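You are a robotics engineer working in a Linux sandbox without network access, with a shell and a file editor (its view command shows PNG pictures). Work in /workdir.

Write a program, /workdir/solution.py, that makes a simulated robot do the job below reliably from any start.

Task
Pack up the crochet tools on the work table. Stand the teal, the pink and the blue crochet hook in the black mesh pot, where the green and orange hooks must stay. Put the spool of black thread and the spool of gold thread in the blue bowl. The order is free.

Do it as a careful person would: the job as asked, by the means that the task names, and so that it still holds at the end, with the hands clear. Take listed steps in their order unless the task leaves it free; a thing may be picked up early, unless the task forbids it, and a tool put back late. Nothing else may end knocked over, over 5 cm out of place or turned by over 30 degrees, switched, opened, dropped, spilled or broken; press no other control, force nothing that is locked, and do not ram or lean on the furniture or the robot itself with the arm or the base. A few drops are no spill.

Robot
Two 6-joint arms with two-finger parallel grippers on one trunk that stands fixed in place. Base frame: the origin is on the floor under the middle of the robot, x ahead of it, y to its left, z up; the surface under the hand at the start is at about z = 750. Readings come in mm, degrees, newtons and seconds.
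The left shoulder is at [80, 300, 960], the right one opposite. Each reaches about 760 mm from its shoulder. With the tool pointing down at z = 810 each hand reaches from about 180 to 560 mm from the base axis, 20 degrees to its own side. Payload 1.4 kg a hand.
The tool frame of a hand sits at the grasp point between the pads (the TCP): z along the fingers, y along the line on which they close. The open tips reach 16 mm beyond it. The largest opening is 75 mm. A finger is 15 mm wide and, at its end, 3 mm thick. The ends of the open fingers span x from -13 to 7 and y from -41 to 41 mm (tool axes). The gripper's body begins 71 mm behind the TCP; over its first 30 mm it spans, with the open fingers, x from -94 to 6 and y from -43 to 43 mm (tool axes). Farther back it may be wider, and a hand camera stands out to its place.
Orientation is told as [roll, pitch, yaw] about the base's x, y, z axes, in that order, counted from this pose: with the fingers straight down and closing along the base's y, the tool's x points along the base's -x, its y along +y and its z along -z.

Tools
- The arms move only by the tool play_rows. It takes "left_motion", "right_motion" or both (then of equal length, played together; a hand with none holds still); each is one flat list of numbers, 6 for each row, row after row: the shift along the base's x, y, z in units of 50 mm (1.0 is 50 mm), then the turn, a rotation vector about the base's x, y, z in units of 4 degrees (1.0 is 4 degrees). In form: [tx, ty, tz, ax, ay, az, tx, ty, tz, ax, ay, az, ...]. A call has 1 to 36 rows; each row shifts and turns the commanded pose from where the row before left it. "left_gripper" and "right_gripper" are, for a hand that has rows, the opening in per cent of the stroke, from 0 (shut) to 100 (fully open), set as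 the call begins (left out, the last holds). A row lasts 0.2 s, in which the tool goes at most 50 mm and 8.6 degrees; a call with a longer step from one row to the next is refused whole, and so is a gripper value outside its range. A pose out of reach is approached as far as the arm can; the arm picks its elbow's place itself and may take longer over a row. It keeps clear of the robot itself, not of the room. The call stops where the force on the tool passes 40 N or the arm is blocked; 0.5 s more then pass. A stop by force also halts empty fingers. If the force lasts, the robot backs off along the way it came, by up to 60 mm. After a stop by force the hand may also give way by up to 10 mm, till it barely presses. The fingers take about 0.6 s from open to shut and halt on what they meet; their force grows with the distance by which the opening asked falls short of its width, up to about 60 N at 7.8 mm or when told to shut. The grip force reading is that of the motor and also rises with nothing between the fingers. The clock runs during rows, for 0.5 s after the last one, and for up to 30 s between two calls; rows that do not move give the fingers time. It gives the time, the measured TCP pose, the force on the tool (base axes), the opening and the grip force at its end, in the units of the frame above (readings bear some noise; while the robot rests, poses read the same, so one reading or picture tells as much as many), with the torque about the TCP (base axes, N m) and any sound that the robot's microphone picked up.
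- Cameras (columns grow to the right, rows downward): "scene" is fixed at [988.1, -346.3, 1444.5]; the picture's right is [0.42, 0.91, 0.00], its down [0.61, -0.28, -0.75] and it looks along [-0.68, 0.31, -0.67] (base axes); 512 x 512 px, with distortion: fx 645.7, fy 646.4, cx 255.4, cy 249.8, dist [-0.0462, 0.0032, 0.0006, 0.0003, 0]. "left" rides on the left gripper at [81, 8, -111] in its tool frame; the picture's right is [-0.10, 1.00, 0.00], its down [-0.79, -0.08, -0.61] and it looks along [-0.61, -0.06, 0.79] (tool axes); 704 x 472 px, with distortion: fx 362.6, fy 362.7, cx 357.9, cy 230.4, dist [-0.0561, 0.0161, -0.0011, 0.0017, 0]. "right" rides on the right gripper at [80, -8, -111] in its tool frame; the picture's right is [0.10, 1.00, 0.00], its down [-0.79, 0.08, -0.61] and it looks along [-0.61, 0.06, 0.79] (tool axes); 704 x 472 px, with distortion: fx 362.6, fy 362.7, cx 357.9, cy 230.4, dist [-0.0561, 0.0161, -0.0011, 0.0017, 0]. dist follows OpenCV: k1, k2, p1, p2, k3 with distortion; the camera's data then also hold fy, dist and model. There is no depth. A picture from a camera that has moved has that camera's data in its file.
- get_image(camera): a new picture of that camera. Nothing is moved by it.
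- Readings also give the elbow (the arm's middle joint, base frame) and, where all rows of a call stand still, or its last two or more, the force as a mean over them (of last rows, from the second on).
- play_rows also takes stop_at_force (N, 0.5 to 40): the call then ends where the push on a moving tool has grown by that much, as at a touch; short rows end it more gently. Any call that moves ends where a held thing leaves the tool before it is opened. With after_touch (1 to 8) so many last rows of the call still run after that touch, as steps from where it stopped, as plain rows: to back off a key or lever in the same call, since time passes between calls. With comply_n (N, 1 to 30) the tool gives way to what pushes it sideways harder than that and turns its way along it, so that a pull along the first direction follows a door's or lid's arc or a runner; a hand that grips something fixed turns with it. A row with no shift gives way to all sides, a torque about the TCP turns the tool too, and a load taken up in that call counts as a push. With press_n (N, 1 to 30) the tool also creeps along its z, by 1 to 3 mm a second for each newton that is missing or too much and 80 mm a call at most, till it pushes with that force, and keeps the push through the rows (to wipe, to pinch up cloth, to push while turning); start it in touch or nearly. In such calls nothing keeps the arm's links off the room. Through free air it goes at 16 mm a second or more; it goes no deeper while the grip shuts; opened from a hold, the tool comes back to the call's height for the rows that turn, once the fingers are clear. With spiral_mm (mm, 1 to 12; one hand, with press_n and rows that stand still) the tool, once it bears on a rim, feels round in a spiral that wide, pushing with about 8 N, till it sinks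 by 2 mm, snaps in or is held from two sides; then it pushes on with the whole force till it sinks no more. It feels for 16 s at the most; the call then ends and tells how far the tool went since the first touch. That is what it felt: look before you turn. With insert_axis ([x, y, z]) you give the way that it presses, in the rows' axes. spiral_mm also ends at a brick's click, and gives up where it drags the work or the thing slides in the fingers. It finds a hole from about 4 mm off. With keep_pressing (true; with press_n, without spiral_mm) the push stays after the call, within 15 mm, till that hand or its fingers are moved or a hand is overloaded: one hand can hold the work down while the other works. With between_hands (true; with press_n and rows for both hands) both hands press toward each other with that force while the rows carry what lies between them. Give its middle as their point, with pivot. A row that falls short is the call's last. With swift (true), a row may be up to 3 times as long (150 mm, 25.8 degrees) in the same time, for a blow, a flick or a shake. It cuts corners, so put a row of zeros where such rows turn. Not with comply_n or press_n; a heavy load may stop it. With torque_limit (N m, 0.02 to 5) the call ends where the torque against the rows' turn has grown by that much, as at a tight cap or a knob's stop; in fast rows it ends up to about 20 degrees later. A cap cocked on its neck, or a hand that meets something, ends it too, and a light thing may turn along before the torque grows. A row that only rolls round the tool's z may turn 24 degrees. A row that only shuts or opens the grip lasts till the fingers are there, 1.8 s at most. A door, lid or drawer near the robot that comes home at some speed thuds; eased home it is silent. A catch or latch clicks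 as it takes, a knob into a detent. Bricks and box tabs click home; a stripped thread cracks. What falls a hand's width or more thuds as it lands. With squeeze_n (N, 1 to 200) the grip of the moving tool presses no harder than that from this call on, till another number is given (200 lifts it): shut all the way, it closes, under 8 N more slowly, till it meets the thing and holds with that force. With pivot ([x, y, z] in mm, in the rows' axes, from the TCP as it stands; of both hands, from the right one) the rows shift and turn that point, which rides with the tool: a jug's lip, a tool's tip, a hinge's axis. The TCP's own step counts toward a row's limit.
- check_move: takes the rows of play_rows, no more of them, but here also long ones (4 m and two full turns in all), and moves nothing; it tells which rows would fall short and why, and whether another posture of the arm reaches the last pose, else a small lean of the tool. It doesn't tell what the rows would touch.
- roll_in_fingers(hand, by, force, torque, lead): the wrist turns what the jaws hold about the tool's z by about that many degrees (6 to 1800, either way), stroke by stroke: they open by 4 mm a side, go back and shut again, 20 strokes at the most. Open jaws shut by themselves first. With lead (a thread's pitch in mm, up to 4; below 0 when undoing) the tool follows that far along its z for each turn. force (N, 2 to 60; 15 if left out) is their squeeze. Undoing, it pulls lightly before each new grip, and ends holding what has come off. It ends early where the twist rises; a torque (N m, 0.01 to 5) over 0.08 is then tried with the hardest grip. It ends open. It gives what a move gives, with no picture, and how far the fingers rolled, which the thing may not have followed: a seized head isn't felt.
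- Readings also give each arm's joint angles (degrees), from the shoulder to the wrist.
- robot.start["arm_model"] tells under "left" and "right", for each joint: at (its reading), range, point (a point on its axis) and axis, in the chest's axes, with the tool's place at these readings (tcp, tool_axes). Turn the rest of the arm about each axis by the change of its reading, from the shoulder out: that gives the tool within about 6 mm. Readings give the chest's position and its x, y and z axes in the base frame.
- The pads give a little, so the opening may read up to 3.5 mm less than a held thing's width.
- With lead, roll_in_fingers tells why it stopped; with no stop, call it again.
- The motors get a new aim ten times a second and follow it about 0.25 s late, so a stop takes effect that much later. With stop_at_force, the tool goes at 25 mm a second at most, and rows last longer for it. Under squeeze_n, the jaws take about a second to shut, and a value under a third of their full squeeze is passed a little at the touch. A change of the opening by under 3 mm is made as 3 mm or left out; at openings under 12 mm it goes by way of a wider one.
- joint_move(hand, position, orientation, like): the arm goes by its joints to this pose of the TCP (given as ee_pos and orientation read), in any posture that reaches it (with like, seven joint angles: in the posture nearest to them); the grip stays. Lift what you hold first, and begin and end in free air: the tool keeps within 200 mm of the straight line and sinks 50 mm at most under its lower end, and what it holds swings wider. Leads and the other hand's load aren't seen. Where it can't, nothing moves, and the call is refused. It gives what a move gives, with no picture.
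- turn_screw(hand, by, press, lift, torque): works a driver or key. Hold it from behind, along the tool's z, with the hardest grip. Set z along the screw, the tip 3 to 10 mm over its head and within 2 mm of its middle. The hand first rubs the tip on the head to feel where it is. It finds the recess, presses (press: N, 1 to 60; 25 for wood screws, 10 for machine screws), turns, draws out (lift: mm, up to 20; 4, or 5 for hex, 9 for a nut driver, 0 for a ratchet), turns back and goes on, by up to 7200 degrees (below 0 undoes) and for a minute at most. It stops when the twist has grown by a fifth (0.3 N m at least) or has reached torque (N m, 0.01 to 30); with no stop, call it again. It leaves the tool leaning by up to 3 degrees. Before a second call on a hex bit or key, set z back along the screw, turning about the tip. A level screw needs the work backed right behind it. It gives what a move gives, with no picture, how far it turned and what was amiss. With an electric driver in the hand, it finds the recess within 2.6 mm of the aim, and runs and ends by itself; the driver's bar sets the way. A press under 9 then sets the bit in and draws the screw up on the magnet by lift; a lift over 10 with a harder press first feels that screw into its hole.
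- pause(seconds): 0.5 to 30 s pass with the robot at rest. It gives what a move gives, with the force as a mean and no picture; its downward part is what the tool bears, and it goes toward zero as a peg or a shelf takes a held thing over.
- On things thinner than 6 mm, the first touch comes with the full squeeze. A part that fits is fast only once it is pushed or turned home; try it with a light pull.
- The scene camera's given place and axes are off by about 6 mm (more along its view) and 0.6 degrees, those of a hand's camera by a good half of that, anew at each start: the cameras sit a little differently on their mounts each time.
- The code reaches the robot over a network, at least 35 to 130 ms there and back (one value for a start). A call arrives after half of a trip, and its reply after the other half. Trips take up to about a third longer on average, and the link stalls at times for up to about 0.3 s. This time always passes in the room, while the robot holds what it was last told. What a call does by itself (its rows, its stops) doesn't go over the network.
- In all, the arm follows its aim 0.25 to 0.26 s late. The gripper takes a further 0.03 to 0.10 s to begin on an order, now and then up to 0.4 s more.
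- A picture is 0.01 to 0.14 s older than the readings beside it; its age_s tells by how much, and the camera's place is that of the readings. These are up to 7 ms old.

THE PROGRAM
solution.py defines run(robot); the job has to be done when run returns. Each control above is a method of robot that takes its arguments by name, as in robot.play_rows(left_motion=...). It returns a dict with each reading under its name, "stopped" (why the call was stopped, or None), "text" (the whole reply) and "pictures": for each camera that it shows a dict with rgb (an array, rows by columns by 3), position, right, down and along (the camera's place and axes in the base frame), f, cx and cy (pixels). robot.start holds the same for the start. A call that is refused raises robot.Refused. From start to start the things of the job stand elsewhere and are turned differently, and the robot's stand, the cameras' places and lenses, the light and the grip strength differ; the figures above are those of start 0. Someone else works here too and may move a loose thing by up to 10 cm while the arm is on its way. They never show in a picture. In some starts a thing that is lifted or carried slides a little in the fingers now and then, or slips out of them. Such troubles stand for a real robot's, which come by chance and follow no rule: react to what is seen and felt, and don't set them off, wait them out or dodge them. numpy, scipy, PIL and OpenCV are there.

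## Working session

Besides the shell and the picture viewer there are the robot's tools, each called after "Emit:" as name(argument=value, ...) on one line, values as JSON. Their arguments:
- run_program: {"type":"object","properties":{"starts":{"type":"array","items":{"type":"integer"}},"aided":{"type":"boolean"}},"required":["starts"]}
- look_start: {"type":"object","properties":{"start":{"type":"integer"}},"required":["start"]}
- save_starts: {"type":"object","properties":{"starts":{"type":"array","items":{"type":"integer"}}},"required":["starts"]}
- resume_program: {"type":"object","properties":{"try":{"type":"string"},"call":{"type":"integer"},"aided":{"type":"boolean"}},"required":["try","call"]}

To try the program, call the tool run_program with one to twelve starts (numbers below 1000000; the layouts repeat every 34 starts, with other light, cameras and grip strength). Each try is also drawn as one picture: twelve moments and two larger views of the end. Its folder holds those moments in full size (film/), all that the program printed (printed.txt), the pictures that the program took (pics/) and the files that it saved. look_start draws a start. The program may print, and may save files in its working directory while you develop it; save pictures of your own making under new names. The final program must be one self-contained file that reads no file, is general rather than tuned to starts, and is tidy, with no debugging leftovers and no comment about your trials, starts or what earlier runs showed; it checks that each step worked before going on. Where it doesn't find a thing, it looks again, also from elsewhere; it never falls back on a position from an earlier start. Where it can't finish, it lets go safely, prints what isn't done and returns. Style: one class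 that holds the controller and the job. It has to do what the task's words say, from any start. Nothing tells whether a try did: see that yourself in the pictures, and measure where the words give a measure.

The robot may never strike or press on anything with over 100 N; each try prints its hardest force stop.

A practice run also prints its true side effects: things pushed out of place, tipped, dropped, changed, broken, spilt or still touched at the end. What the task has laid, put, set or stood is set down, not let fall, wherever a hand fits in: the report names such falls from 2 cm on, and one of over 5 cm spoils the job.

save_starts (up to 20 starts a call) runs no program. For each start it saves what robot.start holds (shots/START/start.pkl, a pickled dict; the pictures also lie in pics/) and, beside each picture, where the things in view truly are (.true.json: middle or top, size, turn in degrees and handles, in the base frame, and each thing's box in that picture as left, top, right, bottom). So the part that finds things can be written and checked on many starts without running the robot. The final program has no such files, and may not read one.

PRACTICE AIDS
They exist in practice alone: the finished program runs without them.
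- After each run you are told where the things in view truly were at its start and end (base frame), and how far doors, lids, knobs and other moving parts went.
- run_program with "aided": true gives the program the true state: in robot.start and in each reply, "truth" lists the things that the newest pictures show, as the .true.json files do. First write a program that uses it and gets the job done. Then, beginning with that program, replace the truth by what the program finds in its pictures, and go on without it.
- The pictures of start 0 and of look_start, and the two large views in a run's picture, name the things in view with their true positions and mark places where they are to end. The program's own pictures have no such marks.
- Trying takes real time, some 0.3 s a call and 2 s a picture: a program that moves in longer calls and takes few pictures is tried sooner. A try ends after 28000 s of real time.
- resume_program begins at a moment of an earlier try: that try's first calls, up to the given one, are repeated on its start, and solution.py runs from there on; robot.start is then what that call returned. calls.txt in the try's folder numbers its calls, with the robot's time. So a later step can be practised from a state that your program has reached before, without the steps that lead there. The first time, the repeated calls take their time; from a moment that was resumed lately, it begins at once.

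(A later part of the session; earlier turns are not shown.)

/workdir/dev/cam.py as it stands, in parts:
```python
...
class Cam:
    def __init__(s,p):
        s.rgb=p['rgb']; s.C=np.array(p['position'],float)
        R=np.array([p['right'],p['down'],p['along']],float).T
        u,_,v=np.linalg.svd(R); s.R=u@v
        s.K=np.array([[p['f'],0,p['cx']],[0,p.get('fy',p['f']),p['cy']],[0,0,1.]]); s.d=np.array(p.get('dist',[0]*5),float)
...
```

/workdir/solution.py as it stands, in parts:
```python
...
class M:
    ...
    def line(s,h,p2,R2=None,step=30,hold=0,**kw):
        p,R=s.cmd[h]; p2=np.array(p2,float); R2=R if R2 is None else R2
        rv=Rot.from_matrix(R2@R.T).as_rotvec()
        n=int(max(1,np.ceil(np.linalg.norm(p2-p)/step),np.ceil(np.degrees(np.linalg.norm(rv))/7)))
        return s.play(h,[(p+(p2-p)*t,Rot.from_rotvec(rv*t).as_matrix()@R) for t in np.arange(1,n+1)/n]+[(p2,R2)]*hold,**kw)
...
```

```bash
mkdir -p /workdir/src && cd /workdir/src && cat > a_head.py <<'E'
"""Pack up the crochet tools: three hooks into the mesh pot, two spools into the blue bowl.

The robot first photographs the table with both hand cameras and calibrates its arms on the
cloth's texture. Every grasp and every release is then planned against what the cameras show,
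looked at again from close by, and checked afterwards. Units are mm and degrees, in the base frame.
"""
from types import SimpleNamespace as Record

import cv2
import numpy as np
from scipy import ndimage
from scipy.optimize import least_squares, minimize
from scipy.spatial.transform import Rotation

TABLE = 750.0
UP = np.array([0.0, 0.0, 1.0])

E
cat > b_kin.py <<'E'
# ---------------------------------------------------------------- the arms

SIDE = {"left": 1, "right": -1}
OTHER = {"left": "right", "right": "left"}
STROKE = 75.0
UPPER_ARM, FOREARM, WRIST, STRAIGHT_ELBOW = 264.0, 252.25, 74.0, 13.76
WRIST_TO_TCP = np.array([44.0, 0.0, 166.3])
JOINT_LOW = np.array([-148.0, -88.0, STRAIGHT_ELBOW, -88.0, 2.0, -118.0])
JOINT_HIGH = np.array([173.0, 118.0, 175.0, 88.0, 178.0, 118.0])
FINGERS_DOWN = np.diag([-1.0, 1.0, -1.0])
LINK_WEIGHTS = np.array([13.7, 9.8, 4.9, 3.9, 6.9])

# An arm's calibration: 6 joint offsets, 3 for the shift of its foot, 4 for the sag of joints
# 2 to 5 per N m, and 6 for the seat of its camera. These are the prior's mean and spread.
ARM_MEAN = np.array([0.0] * 9 + [0.04, 0.13, 0.35, 0.55] + [0.0] * 6)
ARM_SPREAD = np.array([1, 1, 1, 3, 3, 3, 12, 8, 5, 0.02, 0.06, 0.15, 0.2, 0.7, 0.5, 0.9, 0.35, 0.35, 0.35])


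def unit(v):
    return v / np.maximum(np.linalg.norm(v, axis=-1, keepdims=True), 1e-9)


def turn(axis, degrees):
    """Rotation matrices about the x, y or z axis (0, 1, 2)."""
    a = np.radians(degrees)
    i, j = (axis + 1) % 3, (axis + 2) % 3
    m = np.zeros(np.shape(a) + (3, 3))
    m[..., axis, axis] = 1
    m[..., i, i] = m[..., j, j] = np.cos(a)
    m[..., j, i] = np.sin(a)
    m[..., i, j] = -np.sin(a)
    return m


def from_rotvec(degrees):
    return Rotation.from_rotvec(degrees, degrees=True).as_matrix()


def to_rotvec(matrix):
    return Rotation.from_matrix(matrix).as_rotvec(degrees=True)


def attitude(heading, pitch=0.0, bank=0.0, roll=0.0):
    """Tool axes for fingers that lean from straight down toward a heading, the camera behind them."""
    return turn(2, heading) @ turn(0, bank) @ turn(1, np.negative(pitch)) @ FINGERS_DOWN @ turn(2, roll)


def foot(hand):
    return np.array([60.0, 300.0 * SIDE[hand], 960.0])


def chain(hand, q):
    """Shoulder, elbow, wrist joint, wrist centre and TCP, the wrist's axes and the tool's axes."""
    q1, q2, q3, q4, q5, q6 = np.moveaxis(q, -1, 0)
    swing = turn(2, -SIDE[hand] * q1)
    wrist_axes = swing @ turn(1, q2 + q3 + q4)
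    tool = wrist_axes @ turn(0, -SIDE[hand] * (q5 - 90)) @ turn(2, -SIDE[hand] * q6)
    links = [foot(hand) + 20 * swing[..., 0], UPPER_ARM * (swing @ turn(1, q2))[..., 2],
             FOREARM * (swing @ turn(1, q2 + q3 - STRAIGHT_ELBOW))[..., 2],
             WRIST * wrist_axes[..., 2], tool @ WRIST_TO_TCP]
    return np.cumsum(np.stack(links, -2), -2), wrist_axes, tool


def forward(hand, q):
    points, _, tool = chain(hand, q)
    return points[..., 4, :], tool


def inverse(hand, p, axes):
    """Joint angles for a tool pose; out of reach, the elbow's angle lies below its range."""
    w = p - axes @ WRIST_TO_TCP - foot(hand)
    swing = np.degrees(np.arctan2(w[..., 1], w[..., 0]))
    m = turn(2, -swing) @ axes
    pitch = np.arctan2(m[..., 0, 2], m[..., 2, 2]) % (2 * np.pi)
    out = np.hypot(w[..., 0], w[..., 1]) - 20 - WRIST * np.sin(pitch)
    rise = w[..., 2] - WRIST * np.cos(pitch)
    cosine = (out ** 2 + rise ** 2 - UPPER_ARM ** 2 - FOREARM ** 2) / (2 * UPPER_ARM * FOREARM)
    bend = np.arccos(np.clip(cosine, -1, 1)) - np.sqrt(2 * np.maximum(cosine - 1, 0))
    lift = np.arctan2(out, rise) - np.arctan2(FOREARM * np.sin(bend), UPPER_ARM + FOREARM * np.cos(bend))
    q2, q3 = np.degrees(lift), np.degrees(bend) + STRAIGHT_ELBOW
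    q5 = 90 + SIDE[hand] * np.degrees(np.arcsin(np.clip(m[..., 1, 2], -1, 1)))
    q6 = -SIDE[hand] * np.degrees(np.arctan2(m[..., 1, 0], m[..., 1, 1]))
    return np.stack([-SIDE[hand] * swing, q2, q3, np.degrees(pitch) - q2 - q3, q5, q6], -1)


def joint_margin(q):
    return np.minimum(q - JOINT_LOW, JOINT_HIGH - q).min(-1)


def joint_error(hand, q, calibration):
    """How far the links stand from the motors' readings: fixed offsets and sag under their weight."""
    points, wrist_axes, tool = chain(hand, q)
    masses = np.concatenate([(points[..., :3, :] + points[..., 1:4, :]) / 2, points[..., 3:4, :],
                             (points[..., 4, :] + tool @ [-40.0, 0, -95])[..., None, :]], -2)
    error = np.zeros(np.shape(q)) + calibration[:6]
    for j in range(4):
        axis = wrist_axes[..., 1] if j < 3 else -SIDE[hand] * wrist_axes[..., 0]
        moment = (LINK_WEIGHTS[j:, None] * (masses[..., j:, :] - points[..., j:j + 1, :])).sum(-2) / 1000
        error[..., j + 1] += calibration[9 + j] * (moment[..., 0] * axis[..., 1] - moment[..., 1] * axis[..., 0])
    return error


def true_pose(hand, q, calibration):
    p, axes = forward(hand, q + joint_error(hand, q, calibration))
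    return p + calibration[6:9], axes


def motor_angles(hand, p, axes, calibration):
    q = inverse(hand, p - calibration[6:9], axes)
    return q - joint_error(hand, q - calibration[:6], calibration)


E
cat > c_cam.py <<'E'
# ---------------------------------------------------------------- cameras

# Hull of one finger, measured from its pad, and the outlines of both as the left camera sees them.
FINGER_HULL = np.array([(7, 0, 17), (7, 3.5, 16), (7, 10, -14), (7, 25, -54), (7, 25, -72), (7, 2, -72),
                        (-6, 0, 17), (-13, 0, 13), (-60, 2, -30), (-94, 2, -50), (-94, 25, -72)], float)
FINGER_OUTLINES = [
    [(6, -40.8, 15.4), (6, -43, 6), (6, -45.3, -7.5), (6, -46.6, -12.7), (6, -50.7, -21.2), (6, -54.8, -29.8)],
    [(6, 40.5, 13.9), (6, 42.4, 1.5), (6, 45, -10.6), (6, 47.1, -16.7), (6, 51.7, -28.7)],
    [(4.5, -37.5, 16.4), (-1.6, -37.5, 15.7), (-8.1, -38, 13.8), (-18.2, -38.7, 5.5), (-36.5, -40, -12.4)],
    [(4.1, 37.5, 17.7), (-5.3, 37.5, 18.7), (-15.1, 38, 13.9), (-25.4, 38.7, 5.7), (-41.7, 40, -11.4)]]


def nominal_seat(hand):
    """Place and axes (right, down, along) of a hand's camera in the tool frame."""
    s = SIDE[hand]
    axes = [[-0.0974 * s, -0.787, -0.6092], [0.9952, -0.077 * s, -0.0597 * s], [0, -0.6122, 0.7907]]
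    return np.array([80.45, 7.9 * s, -111.5]), Rotation.from_matrix(axes).as_matrix()


def make_view(name, picture):
    axes = Rotation.from_matrix(np.column_stack([picture[k] for k in ("right", "down", "along")])).as_matrix()
    lens = np.array([[picture["f"], 0, picture["cx"]], [0, picture.get("fy", picture["f"]), picture["cy"]], [0, 0, 1.0]])
    return Record(name=name, rgb=np.asarray(picture["rgb"]), place=np.array(picture["position"], float), axes=axes,
                  lens=lens, dist=np.array(picture.get("dist", np.zeros(5)), float))


def project(view, points):
    """Pixels of points; what lies behind or far beside the camera lands outside the picture."""
    c = (points - view.place) @ view.axes
    depth = np.maximum(c[..., 2], 0.6 * np.hypot(c[..., 0], c[..., 1]) + 1e-6)
    x, y = c[..., 0] / depth, c[..., 1] / depth
    k1, k2, p1, p2, k3 = view.dist
    r2 = x * x + y * y
    gain = 1 + r2 * (k1 + r2 * (k2 + r2 * k3))
    u = x * gain + 2 * p1 * x * y + p2 * (r2 + 2 * x * x)
    v = y * gain + 2 * p2 * x * y + p1 * (r2 + 2 * y * y)
    return np.stack([view.lens[0, 0] * u + view.lens[0, 2], view.lens[1, 1] * v + view.lens[1, 2]], -1)


def rays(view, pixels):
    flat = cv2.undistortPoints(np.asarray(pixels, float).reshape(-1, 1, 2), view.lens, view.dist)[:, 0]
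    return unit(np.column_stack([flat, np.ones(len(flat))]) @ view.axes.T)


def meet_plane(origin, directions, point, normal=UP):
    return origin + directions * (((point - origin) @ normal) / (directions @ normal))[..., None]


def sample(image, pixels):
    """The image's values at pixels of any shape; 0 outside."""
    flat = pixels.reshape(-1, 2).astype(np.float32)
    rows = np.resize(flat, (-(-len(flat) // 512), 512, 2))
    values = cv2.remap(image, rows, None, cv2.INTER_LINEAR)
    return values.reshape((-1,) + image.shape[2:])[:len(flat)].reshape(pixels.shape[:-1] + image.shape[2:])


def blur(image, sigma):
    return cv2.GaussianBlur(image, (0, 0), sigma)


def fill_hull(mask, view, points):
    ahead = (points - view.place) @ view.axes[:, 2] > 5
    if ahead.sum() > 2:
        cv2.fillConvexPoly(mask, cv2.convexHull(project(view, points[ahead]).astype(np.int32)), 1)


def robot_mask(view, arms, margin):
    """1 where the robot hides the room; arms maps a hand to its joint points, tool axes and opening."""
    mask = np.zeros(view.rgb.shape[:2], np.uint8)
    ball = unit(np.array(np.meshgrid(*[[-1.0, 0, 1]] * 3)).reshape(3, -1).T)
    for hand, (joints, tool, opening) in arms.items():
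        for s in (1, -1):
            fill_hull(mask, view, joints[4] + ((FINGER_HULL + [0, opening / 2, 0]) * [1, s, 1]) @ tool.T)
        body = np.array(np.meshgrid([7.0, -95], [-50.0, 50], [-63.0, -100])).reshape(3, -1).T
        fill_hull(mask, view, joints[4] + body @ tool.T)
        if hand != view.name:
            neck, stalk, lens = joints[4] + np.array([[-44, 0, -100], [-20, 0, -124], [86, 0, -124]]) @ tool.T
            for a, b, radius in [(joints[0], joints[1], 45), (joints[1], joints[2], 45), (joints[2], joints[3], 62),
                                 (joints[3], neck, 42), (stalk, lens, 14)]:
                fill_hull(mask, view, np.vstack([a + radius * ball, b + radius * ball]))
    return cv2.dilate(mask, np.ones((2 * margin + 1,) * 2, np.uint8))


def seat_from_fingers(hand, views):
    """The camera's place in the tool frame, from the outline of the open fingers, which never moves."""
    slopes = []
    for view in views:
        grey = blur(np.log(view.rgb.mean(2, dtype=np.float32) + 10), 0.8)
        slopes.append(np.hypot(cv2.Sobel(grey, cv2.CV_32F, 1, 0), cv2.Sobel(grey, cv2.CV_32F, 0, 1)))
    edges = np.sqrt(np.minimum(np.median(slopes, 0), 0.8)).astype(np.float32)
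    edges -= blur(edges, 5)
    outline = np.vstack([np.linspace(a, b, 8) for line in FINGER_OUTLINES for a, b in zip(line, line[1:])])
    outline[:, 1] *= SIDE[hand]
    place, axes = nominal_seat(hand)
    camera = Record(place=np.zeros(3), axes=axes, lens=views[0].lens, dist=views[0].dist)
    for span, steps, sigma in ((10, 21, 1.5), (1.6, 9, 0.7), (0.4, 9, 0.5)):
        places = place + np.array(np.meshgrid(*[np.linspace(-span, span, steps)] * 3)).reshape(3, -1).T
        place = places[sample(blur(edges, sigma), project(camera, outline - places[:, None])).mean(1).argmax()]
    return place


# ---------------------------------------------------------------- registration on the cloth

def table_grid(step):
    x, y = np.meshgrid(np.arange(270.0, 920, step), np.arange(-500.0, 500, step), indexing="ij")
    return np.stack([x, y, np.full_like(x, TABLE)], -1)


CLOTH_STEP = 1.5
CLOTH = table_grid(CLOTH_STEP)


def pixel_size(view, points):
    """Length on the table that one pixel covers."""
    return ((points - view.place) ** 2).sum(-1) / max(view.place[2] - TABLE, 1) / view.lens[0, 0]


def cloth_texture(view):
    """The bare cloth's mottling as seen from above, and the weight that each of its cells deserves."""
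    smooth = blur(view.rgb.astype(np.float32), 1.2)
    bare = (np.ptp(smooth, axis=2) < 0.22 * (smooth.max(2) + 25)) & (smooth.mean(2) < 115) & (view.hidden == 0)
    bare = cv2.erode(bare.astype(np.uint8), np.ones((5, 5), np.uint8)).astype(np.float32)
    pixels, size = project(view, CLOTH), pixel_size(view, CLOTH)
    valid = ((sample(bare, pixels) > 0.99) & (size < 3.5)).astype(np.float32)
    grey = sample(np.log(blur(view.rgb.mean(2, dtype=np.float32), 0.8) + 12), pixels) * valid
    fine, broad = (blur(grey, sigma) / (blur(valid, sigma) + 1e-4) for sigma in (1.2, 7))
    return np.clip(fine - broad, -0.12, 0.12) * valid, (valid / (1 + size)).astype(np.float32)


def blend_textures(textures):
    weight = sum(w for _, w in textures)
    return sum(t * w for t, w in textures) / (weight + 1e-6), weight


def match_textures(a, b, radius, step=16, half=16):
    """Pairs of table points at which two textures show the same patch, outliers removed."""
    shared = cv2.blur(((a[1] > 0) & (b[1] > 0)).astype(np.float32), (2 * half + 1,) * 2)
    edge = half + radius
    pairs = []
    for i, j in np.argwhere(shared[edge:-edge:step, edge:-edge:step] > 0.7) * step + edge:
        fit = cv2.matchTemplate(b[0][i - edge:i + edge + 1, j - edge:j + edge + 1],
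                                a[0][i - half:i + half + 1, j - half:j + half + 1], cv2.TM_CCOEFF_NORMED)
        r, c = np.unravel_index(fit.argmax(), fit.shape)
        if fit[r, c] > 0.5 and 0 < r < 2 * radius and 0 < c < 2 * radius:
            peak = [k - radius + (f[0] - f[2]) / (2 * (f[0] + f[2] - 2 * f[1]) - 1e-9)
                    for k, f in ((r, fit[r - 1:r + 2, c]), (c, fit[r, c - 1:c + 2]))]
            pairs.append((CLOTH[i, j], CLOTH[i, j] + CLOTH_STEP * np.append(peak, 0)))
    pairs = np.array(pairs).reshape(-1, 2, 3)
    if len(pairs) < 8:
        return pairs[:0]
    warp, inliers = cv2.findHomography(pairs[:, 0, :2].copy(), pairs[:, 1, :2].copy(), cv2.RANSAC, 3.0)
    return pairs[:0] if warp is None or inliers.sum() < 8 else pairs[inliers.ravel() > 0]


def register(view, reference, radii, spread):
    """Correct a view's pose till its cloth agrees with the reference; False leaves it as it was."""
    place, axes, change = view.place, view.axes, np.zeros(6)
    for radius in radii:
        pairs = match_textures(cloth_texture(view), reference, radius, step=12)
        if len(pairs) < 10:
            view.place, view.axes = place, axes
            return False
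        seen = (pairs[:, 0] - view.place) @ view.axes

        def misfit(x):
            hits = meet_plane(place + x[:3], seen @ (from_rotvec(x[3:]) @ axes).T, TABLE * UP)
            return np.append((hits - pairs[:, 1])[:, :2], x / np.repeat(spread, 3))

        change = least_squares(misfit, change, loss="soft_l1").x
        view.place, view.axes = place + change[:3], from_rotvec(change[3:]) @ axes
    return True


def camera_pose(hand, q, seat, calibration):
    p, tool = true_pose(hand, q, calibration)
    return p + tool @ (seat + calibration[13:16]), tool @ from_rotvec(calibration[16:]) @ nominal_seat(hand)[1]


def adjust(views, seats, calibrations, scene_pose):
    """Bundle adjustment of the views' poses and both arms' calibrations over all pairs of views."""
    textures = [cloth_texture(view) for view in views]
    index, seen, spread = [], [], []
    for a in range(len(views)):
        for b in range(a):
            pairs = match_textures(textures[a], textures[b], 6, step=22)
            index += [(a, b)] * len(pairs)
            seen.append(np.stack([(pairs[:, k] - views[v].place) @ views[v].axes for k, v in enumerate((a, b))], 1))
            spread.append(0.6 + 0.3 * (pixel_size(views[a], pairs[:, 0]) + pixel_size(views[b], pairs[:, 1])))
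    index, seen, spread = np.array(index, int).reshape(-1, 2), np.vstack(seen), np.concatenate(spread)
    places, axes = np.array([v.place for v in views]), np.array([v.axes for v in views])
    own = {name: [i for i, v in enumerate(views) if v.name == name] for name in ("scene", *SIDE)}

    def unpack(x):
        change = x[:6 * len(views)].reshape(-1, 6)
        arms = dict(zip(SIDE, x[6 * len(views):].reshape(2, -1)))
        return places + change[:, :3], from_rotvec(change[:, 3:]) @ axes, arms

    def misfit(x):
        place, axis, arms = unpack(x)
        hits = meet_plane(place[index], np.einsum("nkij,nkj->nki", axis[index], seen), TABLE * UP)
        apart = ((hits[:, 0] - hits[:, 1])[:, :2] / spread[:, None]).ravel()
        terms = [apart / (1 + apart ** 2) ** 0.25]
        for name, rows in own.items():
            if rows and name == "scene":
                terms += [(place[rows] - scene_pose[0]) / 5, to_rotvec(axis[rows] @ scene_pose[1].T) / 0.45]
            elif rows:
                p, a = camera_pose(name, np.array([views[i].q for i in rows]), seats[name], arms[name])
                terms += [(place[rows] - p) / 0.7, to_rotvec(axis[rows] @ a.transpose(0, 2, 1)) / 0.13]
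        terms += [(arms[hand] - ARM_MEAN) / ARM_SPREAD for hand in SIDE]
        return np.concatenate([t.ravel() for t in terms])

    start = np.concatenate([np.zeros(6 * len(views)), calibrations["left"], calibrations["right"]])
    place, axis, arms = unpack(least_squares(misfit, start, method="lm", ftol=1e-3, max_nfev=8 * len(start)).x)
    for view, p, a in zip(views, place, axis):
        view.place, view.axes = p, a
    return arms


E
cat > k_ctl.py <<'E'
# ---------------------------------------------------------------- the controller and the job

# Viewpoints of the left hand (TCP, heading, pitch, bank); the right hand takes their mirror images.
SURVEY = [((430, 290, 960), -75, 0, 5), ((560, 215, 975), -85, 12, 28), ((565, 110, 985), -35, 30, 0),
          ((440, 150, 985), -25, 8, 0), ((400, 60, 950), 10, 0, -15), ((490, 110, 965), 70, 5, -15)]
PARK = ((330, 340, 985), 0, 5, 0)


class Packer:
    def __init__(self, robot):
        self.robot = robot
        self.reading = robot.start
        self.calibration = {hand: ARM_MEAN.copy() for hand in SIDE}
        self.seat = {hand: nominal_seat(hand)[0] for hand in SIDE}
        self.command = {hand: self.read_pose(hand) for hand in SIDE}
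        self.opening = {hand: STROKE for hand in SIDE}
        self.cloth = None
        self.scene_pose = None

    # ------------------------------------------------------------ readings

    def read_pose(self, hand):
        axes = Rotation.from_euler("xyz", self.reading[hand + "_orientation"], degrees=True).as_matrix()
        return np.array(self.reading[hand + "_ee_pos"], float), axes @ FINGERS_DOWN

    def joints(self, hand):
        q = inverse(hand, *self.read_pose(hand))
        coarse = np.delete(self.reading[hand + "_joint angles"], 2)
        return q if np.abs(q - coarse).max() < 0.3 else coarse

    def pose(self, hand):
        """Where the tool truly is."""
        return true_pose(hand, self.joints(hand), self.calibration[hand])

    def width(self, hand):
        return self.reading[hand + "_gripper_width"]

    def solve(self, hand, p, axes):
        return motor_angles(hand, p, axes, self.calibration[hand])

    def skeleton(self, hand, q):
        points, _, tool = chain(hand, q + joint_error(hand, q, self.calibration[hand]))
        return points + self.calibration[hand][6:9], tool

    # ------------------------------------------------------------ motion

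    def play(self, hand, path, **options):
        """Command motor poses one row after another; False if the robot stopped on the way."""
        for first in range(0, len(path), 36):
            rows = []
            for p, axes in path[first:first + 36]:
                last_p, last_axes = self.command[hand]
                rows += [*((p - last_p) / 50), *(to_rotvec(axes @ last_axes.T) / 4)]
                self.command[hand] = p, axes
            self.reading = self.robot.play_rows(**{hand + "_motion": [float(v) for v in rows]}, **options)
            if self.reading["stopped"]:
                self.command[hand] = self.read_pose(hand)
                return False
        return True

    def follow(self, hand, angles, speed=35.0, rest=1):
        """Run through closely spaced joint angles at up to speed mm a row, easing in and out."""
        p, axes = forward(hand, angles)
        steps = np.maximum(np.linalg.norm(np.diff(p, axis=0), axis=1) / speed,
                           np.linalg.norm(to_rotvec(axes[1:] @ axes[:-1].transpose(0, 2, 1)), axis=1) / 7.5)
        clock = np.concatenate([[0], np.cumsum(steps + 1e-6)])
        count = int(np.ceil(clock[-1])) + 2
        pace = np.minimum(np.minimum(np.arange(1, count + 1), np.arange(count, 0, -1)), 3.0)
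        times = np.cumsum(pace) / pace.sum() * clock[-1]
        path = list(zip(*forward(hand, np.column_stack([np.interp(times, clock, q) for q in angles.T]))))
        return self.play(hand, path + path[-1:] * rest)

    def commanded_joints(self, hand):
        return np.clip(inverse(hand, *self.command[hand]), JOINT_LOW, JOINT_HIGH)

    def swing(self, hand, p, axes, **options):
        return self.follow(hand, np.linspace(self.commanded_joints(hand), self.solve(hand, p, axes), 40), **options)

    def glide(self, hand, p, axes, speed=15.0):
        """Move the tool in a straight line."""
        start, start_axes = true_pose(hand, self.commanded_joints(hand), self.calibration[hand])
        t = np.linspace(0, 1, 25)[:, None]
        angles = self.solve(hand, start + t * (p - start), from_rotvec(t * to_rotvec(axes @ start_axes.T)) @ start_axes)
        return self.follow(hand, np.clip(angles, JOINT_LOW, JOINT_HIGH), speed)

    def set_opening(self, hand, opening, **options):
        self.opening[hand] = opening
        return self.play(hand, [self.command[hand]] * 4, **{hand + "_gripper": 100 * opening / STROKE}, **options)

    @staticmethod
    def viewpoint(hand, place):
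        (x, y, z), heading, pitch, bank = place
        return np.array([x, y * SIDE[hand], z], float), attitude(heading * SIDE[hand], pitch, bank * SIDE[hand])

    # ------------------------------------------------------------ pictures and calibration

    def photograph(self, name):
        view = make_view(name, self.robot.get_image(camera=name)["pictures"][name])
        view.arms = {hand: (self.joints(hand), self.width(hand)) for hand in SIDE}
        if name in SIDE:
            view.q = self.joints(name)
            view.place, view.axes = camera_pose(name, view.q, self.seat[name], self.calibration[name])
        elif self.scene_pose:
            view.place, view.axes = self.scene_pose
        self.mask_robot(view, 4 if self.cloth else 14)
        return view

    def mask_robot(self, view, margin):
        view.hidden = robot_mask(view, {hand: (*self.skeleton(hand, q), w) for hand, (q, w) in view.arms.items()}, margin)

    def survey(self):
        """Pictures of the whole table from the scene camera and from all viewpoints of both hands."""
        for hand in SIDE:
            self.swing(hand, *self.viewpoint(hand, PARK))
        views = [self.photograph("scene")]
        for hand in SIDE:
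            for place in SURVEY:
                self.swing(hand, *self.viewpoint(hand, place), rest=2)
                views.append(self.photograph(hand))
            self.swing(hand, *self.viewpoint(hand, PARK))
        return views

    def calibrate(self, views):
        scene, waiting = views[0], views[1:]
        stated = scene.place, scene.axes
        for hand in SIDE:
            self.seat[hand] = seat_from_fingers(hand, [view for view in waiting if view.name == hand])
        placed, textures = [scene], [cloth_texture(scene)]
        for _ in range(3):
            for view in list(waiting):
                if register(view, blend_textures(textures), (40, 12, 5), (15, 5)):
                    waiting = [other for other in waiting if other is not view]
                    placed.append(view)
                    textures.append(cloth_texture(view))
        for _ in range(2):
            self.calibration = adjust(placed, self.seat, self.calibration, stated)
            for view in waiting:
                view.place, view.axes = camera_pose(view.name, view.q, self.seat[view.name], self.calibration[view.name])
            for view in views:
                self.mask_robot(view, 4)
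        self.scene_pose = scene.place, scene.axes
        self.cloth = blend_textures([cloth_texture(view) for view in placed])
        self.placed = len(placed)
E
cat > ../dev/rec.py <<'E'


# ---- development wrapper (not part of the final program)
import pickle as _pickle, time as _time, traceback as _tb
np.set_printoptions(suppress=True, precision=1, linewidth=200)
class Rec:
    def __init__(s, robot):
        s._r = robot; s.start = robot.start; s.Refused = robot.Refused; s.calls = []; s.truth = robot.start.get('truth')
    def __getattr__(s, name):
        f = getattr(s._r, name)
        def g(**kw):
            r = f(**kw); s.truth = r.get('truth', s.truth)
            s.calls.append((name, kw, {k: v for k, v in r.items() if k != 'text'})); return r
        return g
    def save(s):
        calls = []
        for n, kw, r in s.calls:
            r = dict(r); r['pictures'] = {c: {k: v for k, v in p.items() if k != 'rgb'} for c, p in r.get('pictures', {}).items()}; calls.append((n, kw, r))
        _pickle.dump((s.start, calls), open('rec.pkl', 'wb'))
_LOG = open('log.txt', 'w')
def log(*a): print(*a, file=_LOG, flush=True)
E
cat > ../dev/e3.py <<'E'
def run(robot):
    r = Rec(robot); m = Packer(r); m.out=[]
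    try:
        t=_time.time(); views = m.survey(); t1=_time.time(); m.calibrate(views)
        log('survey',t1-t,'calib',_time.time()-t1,'placed',m.placed)
        for h in SIDE: log(h, m.seat[h], np.array2string(m.calibration[h],precision=2))
        for hand in SIDE:
            s=SIDE[hand]
            for p,a in [((450,120*s,850),attitude(-90*s)),((440,20*s,840),attitude(-90*s,0,0)),((700,90*s,930),attitude(-18*s,55)),((740,60*s,930),attitude(-20*s,72))]:
                p=np.array(p,float)
                if p[2]<900: m.swing(hand,p+[0,0,90],a); m.glide(hand,p,a)
                else: m.swing(hand,p,a)
                log(hand,'target',p,m.solve(hand,p,a))
                for i in range(6):
                    P,A=m.pose(hand); dq=m.solve(hand,p,a)-m.joints(hand)
                    log('   err',P-p,to_rotvec(A@a.T),'dq',dq,'cmd-read',m.commanded_joints(hand)-m.joints(hand))
                    c,ca=m.command[hand]; m.play(hand,[(c+p-P,a@A.T@ca)]*2)
                v=m.photograph(hand); p0,a0=v.place,v.axes; ok=register(v,m.cloth,(8,4),(4,1))
                P,A=m.pose(hand); D=v.axes@a0.T
                log('   registered',ok,v.place-p0,np.array2string(to_rotvec(D),precision=2),'tcp',v.place+D@(P-p0)-P)
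                if p[2]<900: m.glide(hand,p+[0,0,90],a)
            m.swing(hand,*m.viewpoint(hand,PARK))
    except Exception: log(_tb.format_exc()); print('EXC')
    r.save()
E
cd /workdir && cat src/a_head.py src/b_kin.py src/c_cam.py src/k_ctl.py dev/rec.py dev/e3.py > solution.py && cat > /tmp/t.py <<'E'
import os; os.chdir('/tmp')
exec(open('/workdir/solution.py').read())
for pl in SURVEY+[PARK]:
    q=inverse('left',*Packer.viewpoint('left',pl)); p,a=Packer.viewpoint('left',pl); print(q,joint_margin(q),inverse('right',*Packer.viewpoint('right',pl)), p+a@[81,0,-111])
for p,a in [((450,120,850),attitude(-90)),((450,120,940),attitude(-90)),((440,20,840),attitude(-90,0,0)),((440,20,930),attitude(-90,0,0)),((700,90,930),attitude(-18,55)),((740,60,930),attitude(-20,72))]:
    print(inverse('left',np.array(p,float),a))
E
python3 /tmp/t.py
```

```text
[  8.7  20.8  84.7  70.   92.  -66.4] 18.023807133615747 [  8.7  20.8  84.7  70.   92.  -66.4] [ 399.7  365.7 1070.6]
[ 13.4  27.7  76.7  45.4  87.  -73.8] 42.575303283685585 [ 13.4  27.7  76.7  45.4  87.  -73.8] [ 508.2  313.2 1056. ]
[ 19.3  50.4  33.   67.5  82.2 -13.7] 19.247603626497074 [ 19.3  50.4  33.   67.5  82.2 -13.7] [ 462.1  182.1 1040.6]
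[21.7 35.2 56.4 80.5 89.5 -3.3] 7.548954666549491 [21.7 35.2 56.4 80.5 89.5 -3.3] [ 353.3  190.4 1083.6]
[26.8 31.3 72.9 66.7 78.  37.8] 21.30677146464855 [26.8 31.3 72.9 66.7 78.  37.8] [ 315.2   74.2 1057.2]
[20.3 30.5 70.3 64.2 95.1 90.3] 23.81959837294609 [20.3 30.5 70.3 64.2 95.1 90.3] [ 433.9   34.2 1065. ]
[-7.6  5.1 97.5 72.5 89.3 -7.6] 15.520097195394783 [-7.6  5.1 97.5 72.5 89.3 -7.6] [ 239.6  340.  1088.5]
[ 29.9  44.3  72.9  62.8  90.  -60.1]
[ 29.9  42.6  55.2  82.2  90.  -60.1]
[ 40.5  59.5  47.4  73.1  90.  -49.5]
[ 40.5  75.7  -5.5 109.8  90.  -49.5]
[18.2 60.7 39.8 24.5 90.2  0.1]
[19.3 63.4 47.7 -3.1 89.3 -0.2]
```

```bash
cd /workdir && sed -i 's/((440,20\*s,840)/((420,80*s,820)/' dev/e3.py && cat src/a_head.py src/b_kin.py src/c_cam.py src/k_ctl.py dev/rec.py dev/e3.py > solution.py
```

```text
(no output)
```

Emit:
run_program(starts=[4,12])

```text
start 4: the program ran to its end; ended at 163 s after 103 calls; force stops 0; side effects: none; picture: runs/006_start4/film.png
truly, at the start (base frame, mm): crochet hook middle [649.0, 102.0, 752.0], turned -6.0 degrees; hook pot middle [620.0, -220.0, 799.0], turned 0.0 degrees; crochet hook middle [441.0, 184.0, 752.0], turned 98.0 degrees; crochet hook middle [480.0, 95.0, 753.0], turned 90.0 degrees; thread spool middle [717.0, 6.0, 778.0], turned 147.0 degrees; sorting bowl middle [504.0, -81.0, 773.0], turned -77.0 degrees; thread spool middle [536.0, 99.0, 778.0], turned -109.0 degrees; crochet hook middle [611.0, -210.0, 817.0], turned 95.0 degrees; crochet hook middle [627.0, -209.0, 817.0], turned 96.0 degrees; fringed eye patch middle [696.0, 279.0, 752.0], its own corners [[581.0, 226.0, 752.0], [778.0, 174.0, 752.0], [815.0, 316.0, 752.0], [623.0, 391.0, 752.0]], 100% lying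 open; wool needle middle [565.0, 40.0, 751.0], turned 158.0 degrees; banded yarn skein middle [662.0, -95.0, 774.0]; part-used yarn skein middle [736.0, -128.0, 769.0]; yarn skein middle [653.0, 9.0, 770.0]; yarn tangle middle [760.0, -62.0, 762.0]
truly, at the end (base frame, mm): crochet hook middle [649.0, 102.0, 752.0], turned -6.0 degrees; hook pot middle [620.0, -220.0, 799.0], turned 0.0 degrees; crochet hook middle [441.0, 184.0, 752.0], turned 98.0 degrees; crochet hook middle [480.0, 95.0, 753.0], turned 90.0 degrees; thread spool middle [717.0, 6.0, 778.0], turned 147.0 degrees; sorting bowl middle [504.0, -81.0, 773.0], turned -77.0 degrees; thread spool middle [536.0, 99.0, 778.0], turned -109.0 degrees; crochet hook middle [611.0, -210.0, 817.0], turned 95.0 degrees; crochet hook middle [627.0, -209.0, 817.0], turned 96.0 degrees; fringed eye patch middle [696.0, 279.0, 752.0], its own corners [[581.0, 226.0, 752.0], [778.0, 174.0, 752.0], [815.0, 316.0, 752.0], [623.0, 391.0, 752.0]], 100% lying open; wool needle middle [565.0, 40.0, 751.0], turned 158.0 degrees

start 12: the program ran to its end; ended at 162 s after 103 calls; force stops 0; side effects: none; picture: runs/006_start12/film.png
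truly, at the start (base frame, mm): crochet hook middle [570.0, 124.0, 752.0], turned 90.0 degrees; hook pot middle [670.0, -220.0, 799.0], turned 0.0 degrees; crochet hook middle [468.0, 14.0, 752.0], turned -80.0 degrees; crochet hook middle [530.0, 95.0, 753.0], turned 90.0 degrees; thread spool middle [780.0, -28.0, 778.0], turned 113.0 degrees; sorting bowl middle [587.0, -63.0, 773.0], turned -90.0 degrees; thread spool middle [734.0, 91.0, 778.0], turned -108.0 degrees; crochet hook middle [661.0, -210.0, 817.0], turned 95.0 degrees; crochet hook middle [677.0, -209.0, 817.0], turned 96.0 degrees; wool needle middle [615.0, 40.0, 751.0], turned 158.0 degrees; fringed eye patch middle [746.0, 279.0, 752.0], its own corners [[631.0, 226.0, 752.0], [828.0, 174.0, 752.0], [865.0, 316.0, 752.0], [673.0, 391.0, 752.0]], 100% lying open; yarn end middle [742.0, -212.0, 751.0]; banded yarn skein middle [712.0, -95.0, 774.0]; part-used yarn skein middle [786.0, -128.0, 769.0]; yarn skein middle [703.0, 9.0, 770.0]
truly, at the end (base frame, mm): crochet hook middle [570.0, 124.0, 752.0], turned 90.0 degrees; hook pot middle [670.0, -220.0, 799.0], turned 0.0 degrees; crochet hook middle [468.0, 14.0, 752.0], turned -80.0 degrees; crochet hook middle [530.0, 95.0, 753.0], turned 90.0 degrees; thread spool middle [780.0, -28.0, 778.0], turned 113.0 degrees; sorting bowl middle [587.0, -63.0, 773.0], turned -90.0 degrees; thread spool middle [734.0, 91.0, 778.0], turned -108.0 degrees; crochet hook middle [661.0, -210.0, 817.0], turned 95.0 degrees; crochet hook middle [677.0, -209.0, 817.0], turned 96.0 degrees
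```

```bash
cd /workdir && cat runs/006_start4/log.txt; grep -v '   err' runs/006_start12/log.txt
```

```text
survey 42.32335305213928 calib 12.357565879821777 placed 13
left [  84.     5.6 -115.3] [-0.59  0.35 -1.26  4.13 -2.28  5.87 12.39  4.96 -1.46  0.04  0.1   0.41  0.62  0.44  0.21 -1.13 -0.21  0.01 -0.3 ]
right [  77.8  -10.  -111. ] [ 0.23 -0.87 -0.44 -2.27  1.62  1.62 -7.95 -0.02 -1.89  0.04  0.11  0.38  0.64  0.42 -0.32 -0.67 -0.07 -0.18  0.33]
left target [450. 120. 850.] [ 31.8  41.4  76.9  57.5  92.3 -64.6]
   err [ 1.5 -2.4  5.7] [-0.5 -0.5  0.6] dq [-0.1  0.4  0.8 -0.4  0.1 -0.7] cmd-read [-0.1  0.4  0.8 -0.4  0.1 -0.7]
   err [-0.3 -0.2 -0.1] [-0.1  0.1 -0.1] dq [-0.  -0.   0.  -0.   0.1  0.1] cmd-read [-0.1  0.3  0.8 -0.5  0.2 -0.6]
   err [-0.2  0.2 -0.2] [-0.1  0.1 -0.1] dq [ 0.   0.  -0.1  0.   0.1  0.2] cmd-read [-0.1  0.4  0.7 -0.5  0.3 -0.4]
   err [-0.2  0.8 -0.6] [ 0.2 -0.1 -0.2] dq [-0.   0.1 -0.4  0.3 -0.2  0.1] cmd-read [-0.1  0.5  0.4 -0.2  0.1 -0.2]
   err [-0.3  0.8 -0.7] [ 0.1 -0.  -0.1] dq [ 0.   0.1 -0.3  0.2 -0.1  0.2] cmd-read [-0.   0.5  0.  -0.  -0.  -0. ]
   err [-0.4  0.  -0.6] [ 0.2 -0.  -0.2] dq [-0.1 -0.  -0.1  0.  -0.2  0.1] cmd-read [-0.1  0.5 -0.1  0.  -0.2  0. ]
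   registered True [ 0.4 -2.1  3.6] [ 0.97  0.45 -0.26] tcp [-0.9 -0.1  2.2]
left target [420.  80. 820.] [ 38.3  43.1  81.1  51.6  92.3 -58.1]
   err [ 1.8 -1.5  6.6] [-0.5 -0.6 -0.1] dq [-0.   0.7  0.4 -0.4  0.1  0.1] cmd-read [-0.   0.7  0.4 -0.4  0.1  0.1]
   err [0.7 0.  0.1] [-0.2  0.  -0. ] dq [0.1 0.  0.  0.1 0.2 0.1] cmd-read [ 0.1  0.8  0.3 -0.2  0.3  0.2]
   err [ 0.2 -0.4  0.2] [ 0.1 -0.  -0.1] dq [-0.1 -0.1  0.2 -0.1 -0.1  0.1] cmd-read [ 0.1  0.7  0.5 -0.3  0.2  0.3]
   err [ 0.2 -0.4  0.1] [ 0.1 -0.  -0.1] dq [-0.1 -0.1  0.2 -0.1 -0.1  0.1] cmd-read [ 0.   0.6  0.7 -0.4  0.1  0.4]
   err [-0.9  0.6 -0.9] [0.2 0.2 0.1] dq [-0.  -0.1 -0.1 -0.1 -0.1 -0.1] cmd-read [-0.   0.5  0.6 -0.5  0.1  0.3]
   err [-1.3  0.4 -1.7] [ 0.2  0.3 -0. ] dq [-0.1 -0.2 -0.1 -0.   0.  -0. ] cmd-read [-0.1  0.4  0.4 -0.5  0.1  0.2]
   registered True [0.5 0.4 3.3] [ 0.74  0.79 -0.6 ] tcp [-2.   2.   2.3]
left target [700.  90. 930.] [19.7 55.4 48.4 16.3 93.2 -5.2]
   err [-3.3 -2.   6.3] [ 0.2 -0.2 -0.5] dq [-0.3  1.1 -0.7 -0.3  0.1  0.3] cmd-read [-0.3  1.1 -0.7 -0.3  0.1  0.3]
   err [-0.8 -0.4 -0.4] [-0.  -0.   0.1] dq [-0.1  0.3 -0.6  0.4 -0.2 -0.1] cmd-read [-0.3  1.4 -1.4  0.2 -0.1  0.2]
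   err [ 1.  -0.8 -0.9] [-0.1 -0.2  0.1] dq [-0.1 -0.2 -0.1  0.5 -0.1 -0.1] cmd-read [-0.4  1.2 -1.5  0.6 -0.2  0.1]
   err [2.4 0.3 1.5] [-0.3 -0.1 -0. ] dq [ 0.2 -0.6  1.3 -0.5  0.3 -0.1] cmd-read [-0.2  0.6 -0.1  0.1  0.1  0. ]
   err [ 1.2  1.2 -1.9] [0.1 0.3 0.2] dq [ 0.1 -0.6  0.9 -0.5 -0.1 -0.1] cmd-read [-0.1 -0.   0.8 -0.5  0.  -0.1]
   err [ -2.3   0.7 -14.2] [0.5 1.3 0.1] dq [-0.  -0.8 -0.9  0.3 -0.1 -0. ] cmd-read [-0.1 -0.8 -0.1 -0.2 -0.1 -0.2]
   registered True [ 5.8 -6.5  7.7] [ 0.61  1.13 -0.61] tcp [ 5.3 -7.9  4.5]
left target [740.  60. 930.] [ 20.8  58.8  55.  -10.9  92.5  -5.8]
   err [ 1.3  2.9 12.4] [-0.2 -0.4  0.5] dq [ 0.2  0.8  0.8 -1.1 -0.2 -0.1] cmd-read [ 0.2  0.8  0.8 -1.1 -0.2 -0.1]
   err [-0.8  1.1 -0.8] [-0.1 -0.1 -0. ] dq [ 0.1  0.3 -0.9  0.7  0.1 -0. ] cmd-read [ 0.3  1.2 -0.1 -0.5 -0.1 -0.1]
   err [-1.3  0.4 -3. ] [ 0.   0.1 -0.1] dq [ 0.   0.2 -1.   0.7  0.1  0. ] cmd-read [ 0.3  1.4 -1.1  0.2  0.  -0.1]
   err [ 1.  -1.1 -0.9] [-0.1 -0.2 -0. ] dq [-0.1 -0.4  0.4  0.2 -0.  -0. ] cmd-read [ 0.3  1.  -0.8  0.4  0.  -0.2]
   err [ 1.1 -1.  -0.7] [-0.1 -0.2 -0.1] dq [-0.  -0.4  0.5  0.2  0.1 -0. ] cmd-read [ 0.3  0.6 -0.3  0.6  0.1 -0.2]
   err [ 0.5 -0.8 -1.5] [0.1 0.1 0.1] dq [-0.1 -0.4  0.5 -0.2 -0.2 -0. ] cmd-read [ 0.2  0.2  0.2  0.4 -0.  -0.2]
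   registered False [0. 0. 0.] [0. 0. 0.] tcp [0. 0. 0.]
right target [ 450. -120.  850.] [ 29.1  46.4  69.5  66.8  88.4 -62.2]
   err [1.9 0.3 8.2] [ 0.2 -0.5 -0.5] dq [ 0.1  0.4  1.2 -1.1 -0.  -0.4] cmd-read [ 0.1  0.4  1.2 -1.1 -0.  -0.4]
   err [ 0.4 -0.2 -1.2] [ 0.  0. -0.] dq [ 0.  -0.1 -0.   0.2  0.   0. ] cmd-read [ 0.2  0.4  1.  -0.8  0.  -0.4]
   err [-0.9 -0.8 -2.6] [-0.1  0.2 -0. ] dq [ 0.  -0.1 -0.4  0.3  0.  -0. ] cmd-read [ 0.2  0.3  0.6 -0.5  0.  -0.4]
   err [-1.2 -0.8 -2.5] [-0.2  0.2 -0. ] dq [-0.  -0.1 -0.5  0.3 -0.1 -0. ] cmd-read [ 0.2  0.2  0.1 -0.2 -0.  -0.5]
   err [-0.5  1.2 -0.2] [-0.1  0.   0.2] dq [-0.2 -0.1  0.1 -0.  -0.1 -0. ] cmd-read [-0.   0.1  0.2 -0.3 -0.1 -0.5]
   err [-0.3  0.5 -0.5] [-0.1  0.1  0.2] dq [-0.1 -0.1  0.1 -0.1 -0.   0.1] cmd-read [-0.1 -0.   0.3 -0.4 -0.2 -0.5]
   registered True [2.1 1.5 3.4] [-1.03  1.01 -0.19] tcp [ 0.3 -0.5  2.2]
right target [420. -80. 820.] [ 35.4  47.4  74.7  60.5  88.4 -56. ]
   err [1.8 1.4 6.2] [ 0.5 -0.6  0.3] dq [-0.   0.7  0.3 -0.2  0.   0.2] cmd-read [-0.   0.7  0.3 -0.2  0.   0.2]
   err [-0.9 -0.7 -1.8] [-0.1 -0.   0. ] dq [-0.   0.1 -0.5  0.4 -0.1  0. ] cmd-read [-0.1  0.8 -0.3  0.2 -0.1  0.2]
   err [-0.7 -0.7 -2.1] [-0.1  0.2  0. ] dq [ 0.  -0.2 -0.2  0.2 -0.   0.1] cmd-read [-0.   0.6 -0.5  0.3 -0.1  0.3]
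   err [0.3 0.1 0. ] [-0.  -0.  -0.3] dq [ 0.  -0.1  0.2 -0.1 -0.  -0.2] cmd-read [-0.   0.5 -0.3  0.2 -0.2  0.1]
   err [0.3 0.1 0. ] [-0.  -0.  -0.3] dq [ 0.  -0.1  0.2 -0.1 -0.  -0.2] cmd-read [-0.   0.4 -0.1  0.2 -0.2 -0.2]
   err [ 0.7  0.4 -0.5] [0.  0.1 0.2] dq [ 0.  -0.2  0.3 -0.1  0.1  0.2] cmd-read [ 0.   0.2  0.2  0.  -0.1  0. ]
   registered True [-0.7 -1.7 -0.1] [-0.27  0.15  0.19] tcp [-1.2 -2.3 -0.5]
right target [700. -90. 930.] [17.7 65.6 30.2 31.1 88.3 -1.6]
   err [-1.3  4.2 11.5] [-0.1 -0.9  0.4] dq [-0.4  0.8  0.6 -0.5 -0.3  0.3] cmd-read [-0.4  0.8  0.6 -0.5 -0.3  0.3]
   err [ 1.1 -1.1 -2. ] [ 0.1  0.2 -0.3] dq [ 0.1 -0.8  1.2 -0.6 -0.1 -0.2] cmd-read [-0.3  0.2  1.3 -0.9 -0.3 -0. ]
   err [ 0.5 -0.9 -4.3] [-0.   0.4 -0.3] dq [ 0.1 -0.7  0.7 -0.4 -0.1 -0.2] cmd-read [-0.2 -0.5  2.  -1.2 -0.4 -0.2]
   err [-1.5 -0.7 -9.5] [-0.1  0.7  0.1] dq [ 0.1  0.3 -2.4  1.4  0.2 -0. ] cmd-read [-0.2 -0.2 -0.4  0.1 -0.1 -0.2]
   err [ 1.1 -0.4  7.3] [ 0.4 -0.8  0. ] dq [ 0.1  0.8 -0.5  0.6  0.2 -0. ] cmd-read [-0.1  0.7 -1.   0.8  0.  -0.2]
   err [0.8 0.5 3.6] [ 0.2 -0.3  0.1] dq [ 0.  -0.3  1.2 -0.6  0.2  0. ] cmd-read [-0.   0.5  0.   0.3  0.2 -0.2]
   registered True [ 0.5  0.1 -2.1] [0.49 0.02 0.72] tcp [-0.2  1.7 -1.7]
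right target [740. -60. 930.] [18.8 66.8 41.   2.  87.5 -1.9]
   err [ 1.7 -3.2  8.5] [ 0.2 -0.6 -0.5] dq [ 0.2  0.5  0.4 -0.3 -0.2 -0.1] cmd-read [ 0.2  0.5  0.4 -0.3 -0.2 -0.1]
   err [-1.2  2.8 -1.9] [-0.1  0.3  0.2] dq [-0.2 -0.2  0.3 -0.3 -0.  -0. ] cmd-read [-0.   0.4  0.4 -0.5 -0.2 -0.1]
   err [-0.   1.  -0.4] [ 0.  -0.1 -0.1] dq [-0.1 -0.1 -0.1  0.3 -0.2 -0.1] cmd-read [-0.1  0.3  0.4 -0.3 -0.4 -0.2]
   err [ 0.1  0.6 -0.6] [ 0.  -0.1 -0.1] dq [-0.1 -0.  -0.2  0.3 -0.1 -0.1] cmd-read [-0.2  0.3  0.2  0.1 -0.5 -0.2]
   err [-0.6  0.7 -1.8] [0.1 0.2 0.3] dq [ 0.  -0.1 -0.1 -0.   0.3 -0. ] cmd-read [-0.2  0.2  0.1  0.  -0.2 -0.3]
   err [-0.3  0.6 -0.9] [-0.1  0.3  0.2] dq [-0.  -0.3  0.5 -0.6  0.2  0. ] cmd-read [-0.2 -0.1  0.7 -0.6 -0.  -0.2]
   registered False [0. 0. 0.] [0. 0. 0.] tcp [-0. -0.  0.]
survey 43.08531165122986 calib 12.301029682159424 placed 13
left [  81.5    7.4 -108. ] [ 0.57 -0.19 -0.76  0.49  2.07 -4.93  4.29 -6.65  1.4   0.04  0.1   0.39  0.62  0.3   0.27 -0.67 -0.24  0.24 -0.21]
right [  79.    -7.2 -109.7] [-0.12  0.09 -1.13  3.88  1.4  -2.84 13.87  6.61 -3.55  0.03  0.09  0.35  0.63  0.85 -0.51 -0.9  -0.36 -0.41  0.47]
left target [450. 120. 850.] [ 28.8  42.5  76.3  60.8  87.9 -55.7]
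   registered True [-2.3 -0.8  0.5] [0.52 0.09 0.22] tcp [-2.1  0.1 -0.2]
left target [420.  80. 820.] [ 35.3  43.9  81.   54.7  87.9 -49.2]
   registered True [-3.   2.1  1.1] [ 0.23  0.12 -0.03] tcp [-3.3  2.5  0.8]
left target [700.  90. 930.] [17.1 57.5 45.5 20.8 87.7  4.7]
   registered False [0. 0. 0.] [0. 0. 0.] tcp [0. 0. 0.]
left target [740.  60. 930.] [18.2 60.8 52.4 -6.5 86.8  4.6]
   registered False [0. 0. 0.] [0. 0. 0.] tcp [0. 0. 0.]
right target [ 450. -120.  850.] [ 30.1  40.   79.4  56.9  88.6 -57.1]
   registered True [-1.5 -2.3 -1.7] [ 0.16 -0.34 -0.04] tcp [-0.8 -2.  -1.5]
right target [420. -80. 820.] [ 36.8  41.6  83.9  50.9  88.6 -50.5]
   registered True [-0.7 -2.7 -0.4] [-0.18  0.02  0.15] tcp [-1.  -3.1 -0.7]
right target [700. -90. 930.] [18.1 53.8 51.4 15.5 88.6  2.8]
   registered True [-1.6  1.7 -0. ] [0.59 0.04 0.09] tcp [-1.7  1.9  0.4]
right target [740. -60. 930.] [ 19.3  57.4  57.9 -11.7  87.8   2.6]
   registered False [0. 0. 0.] [0. 0. 0.] tcp [ 0. -0.  0.]
```

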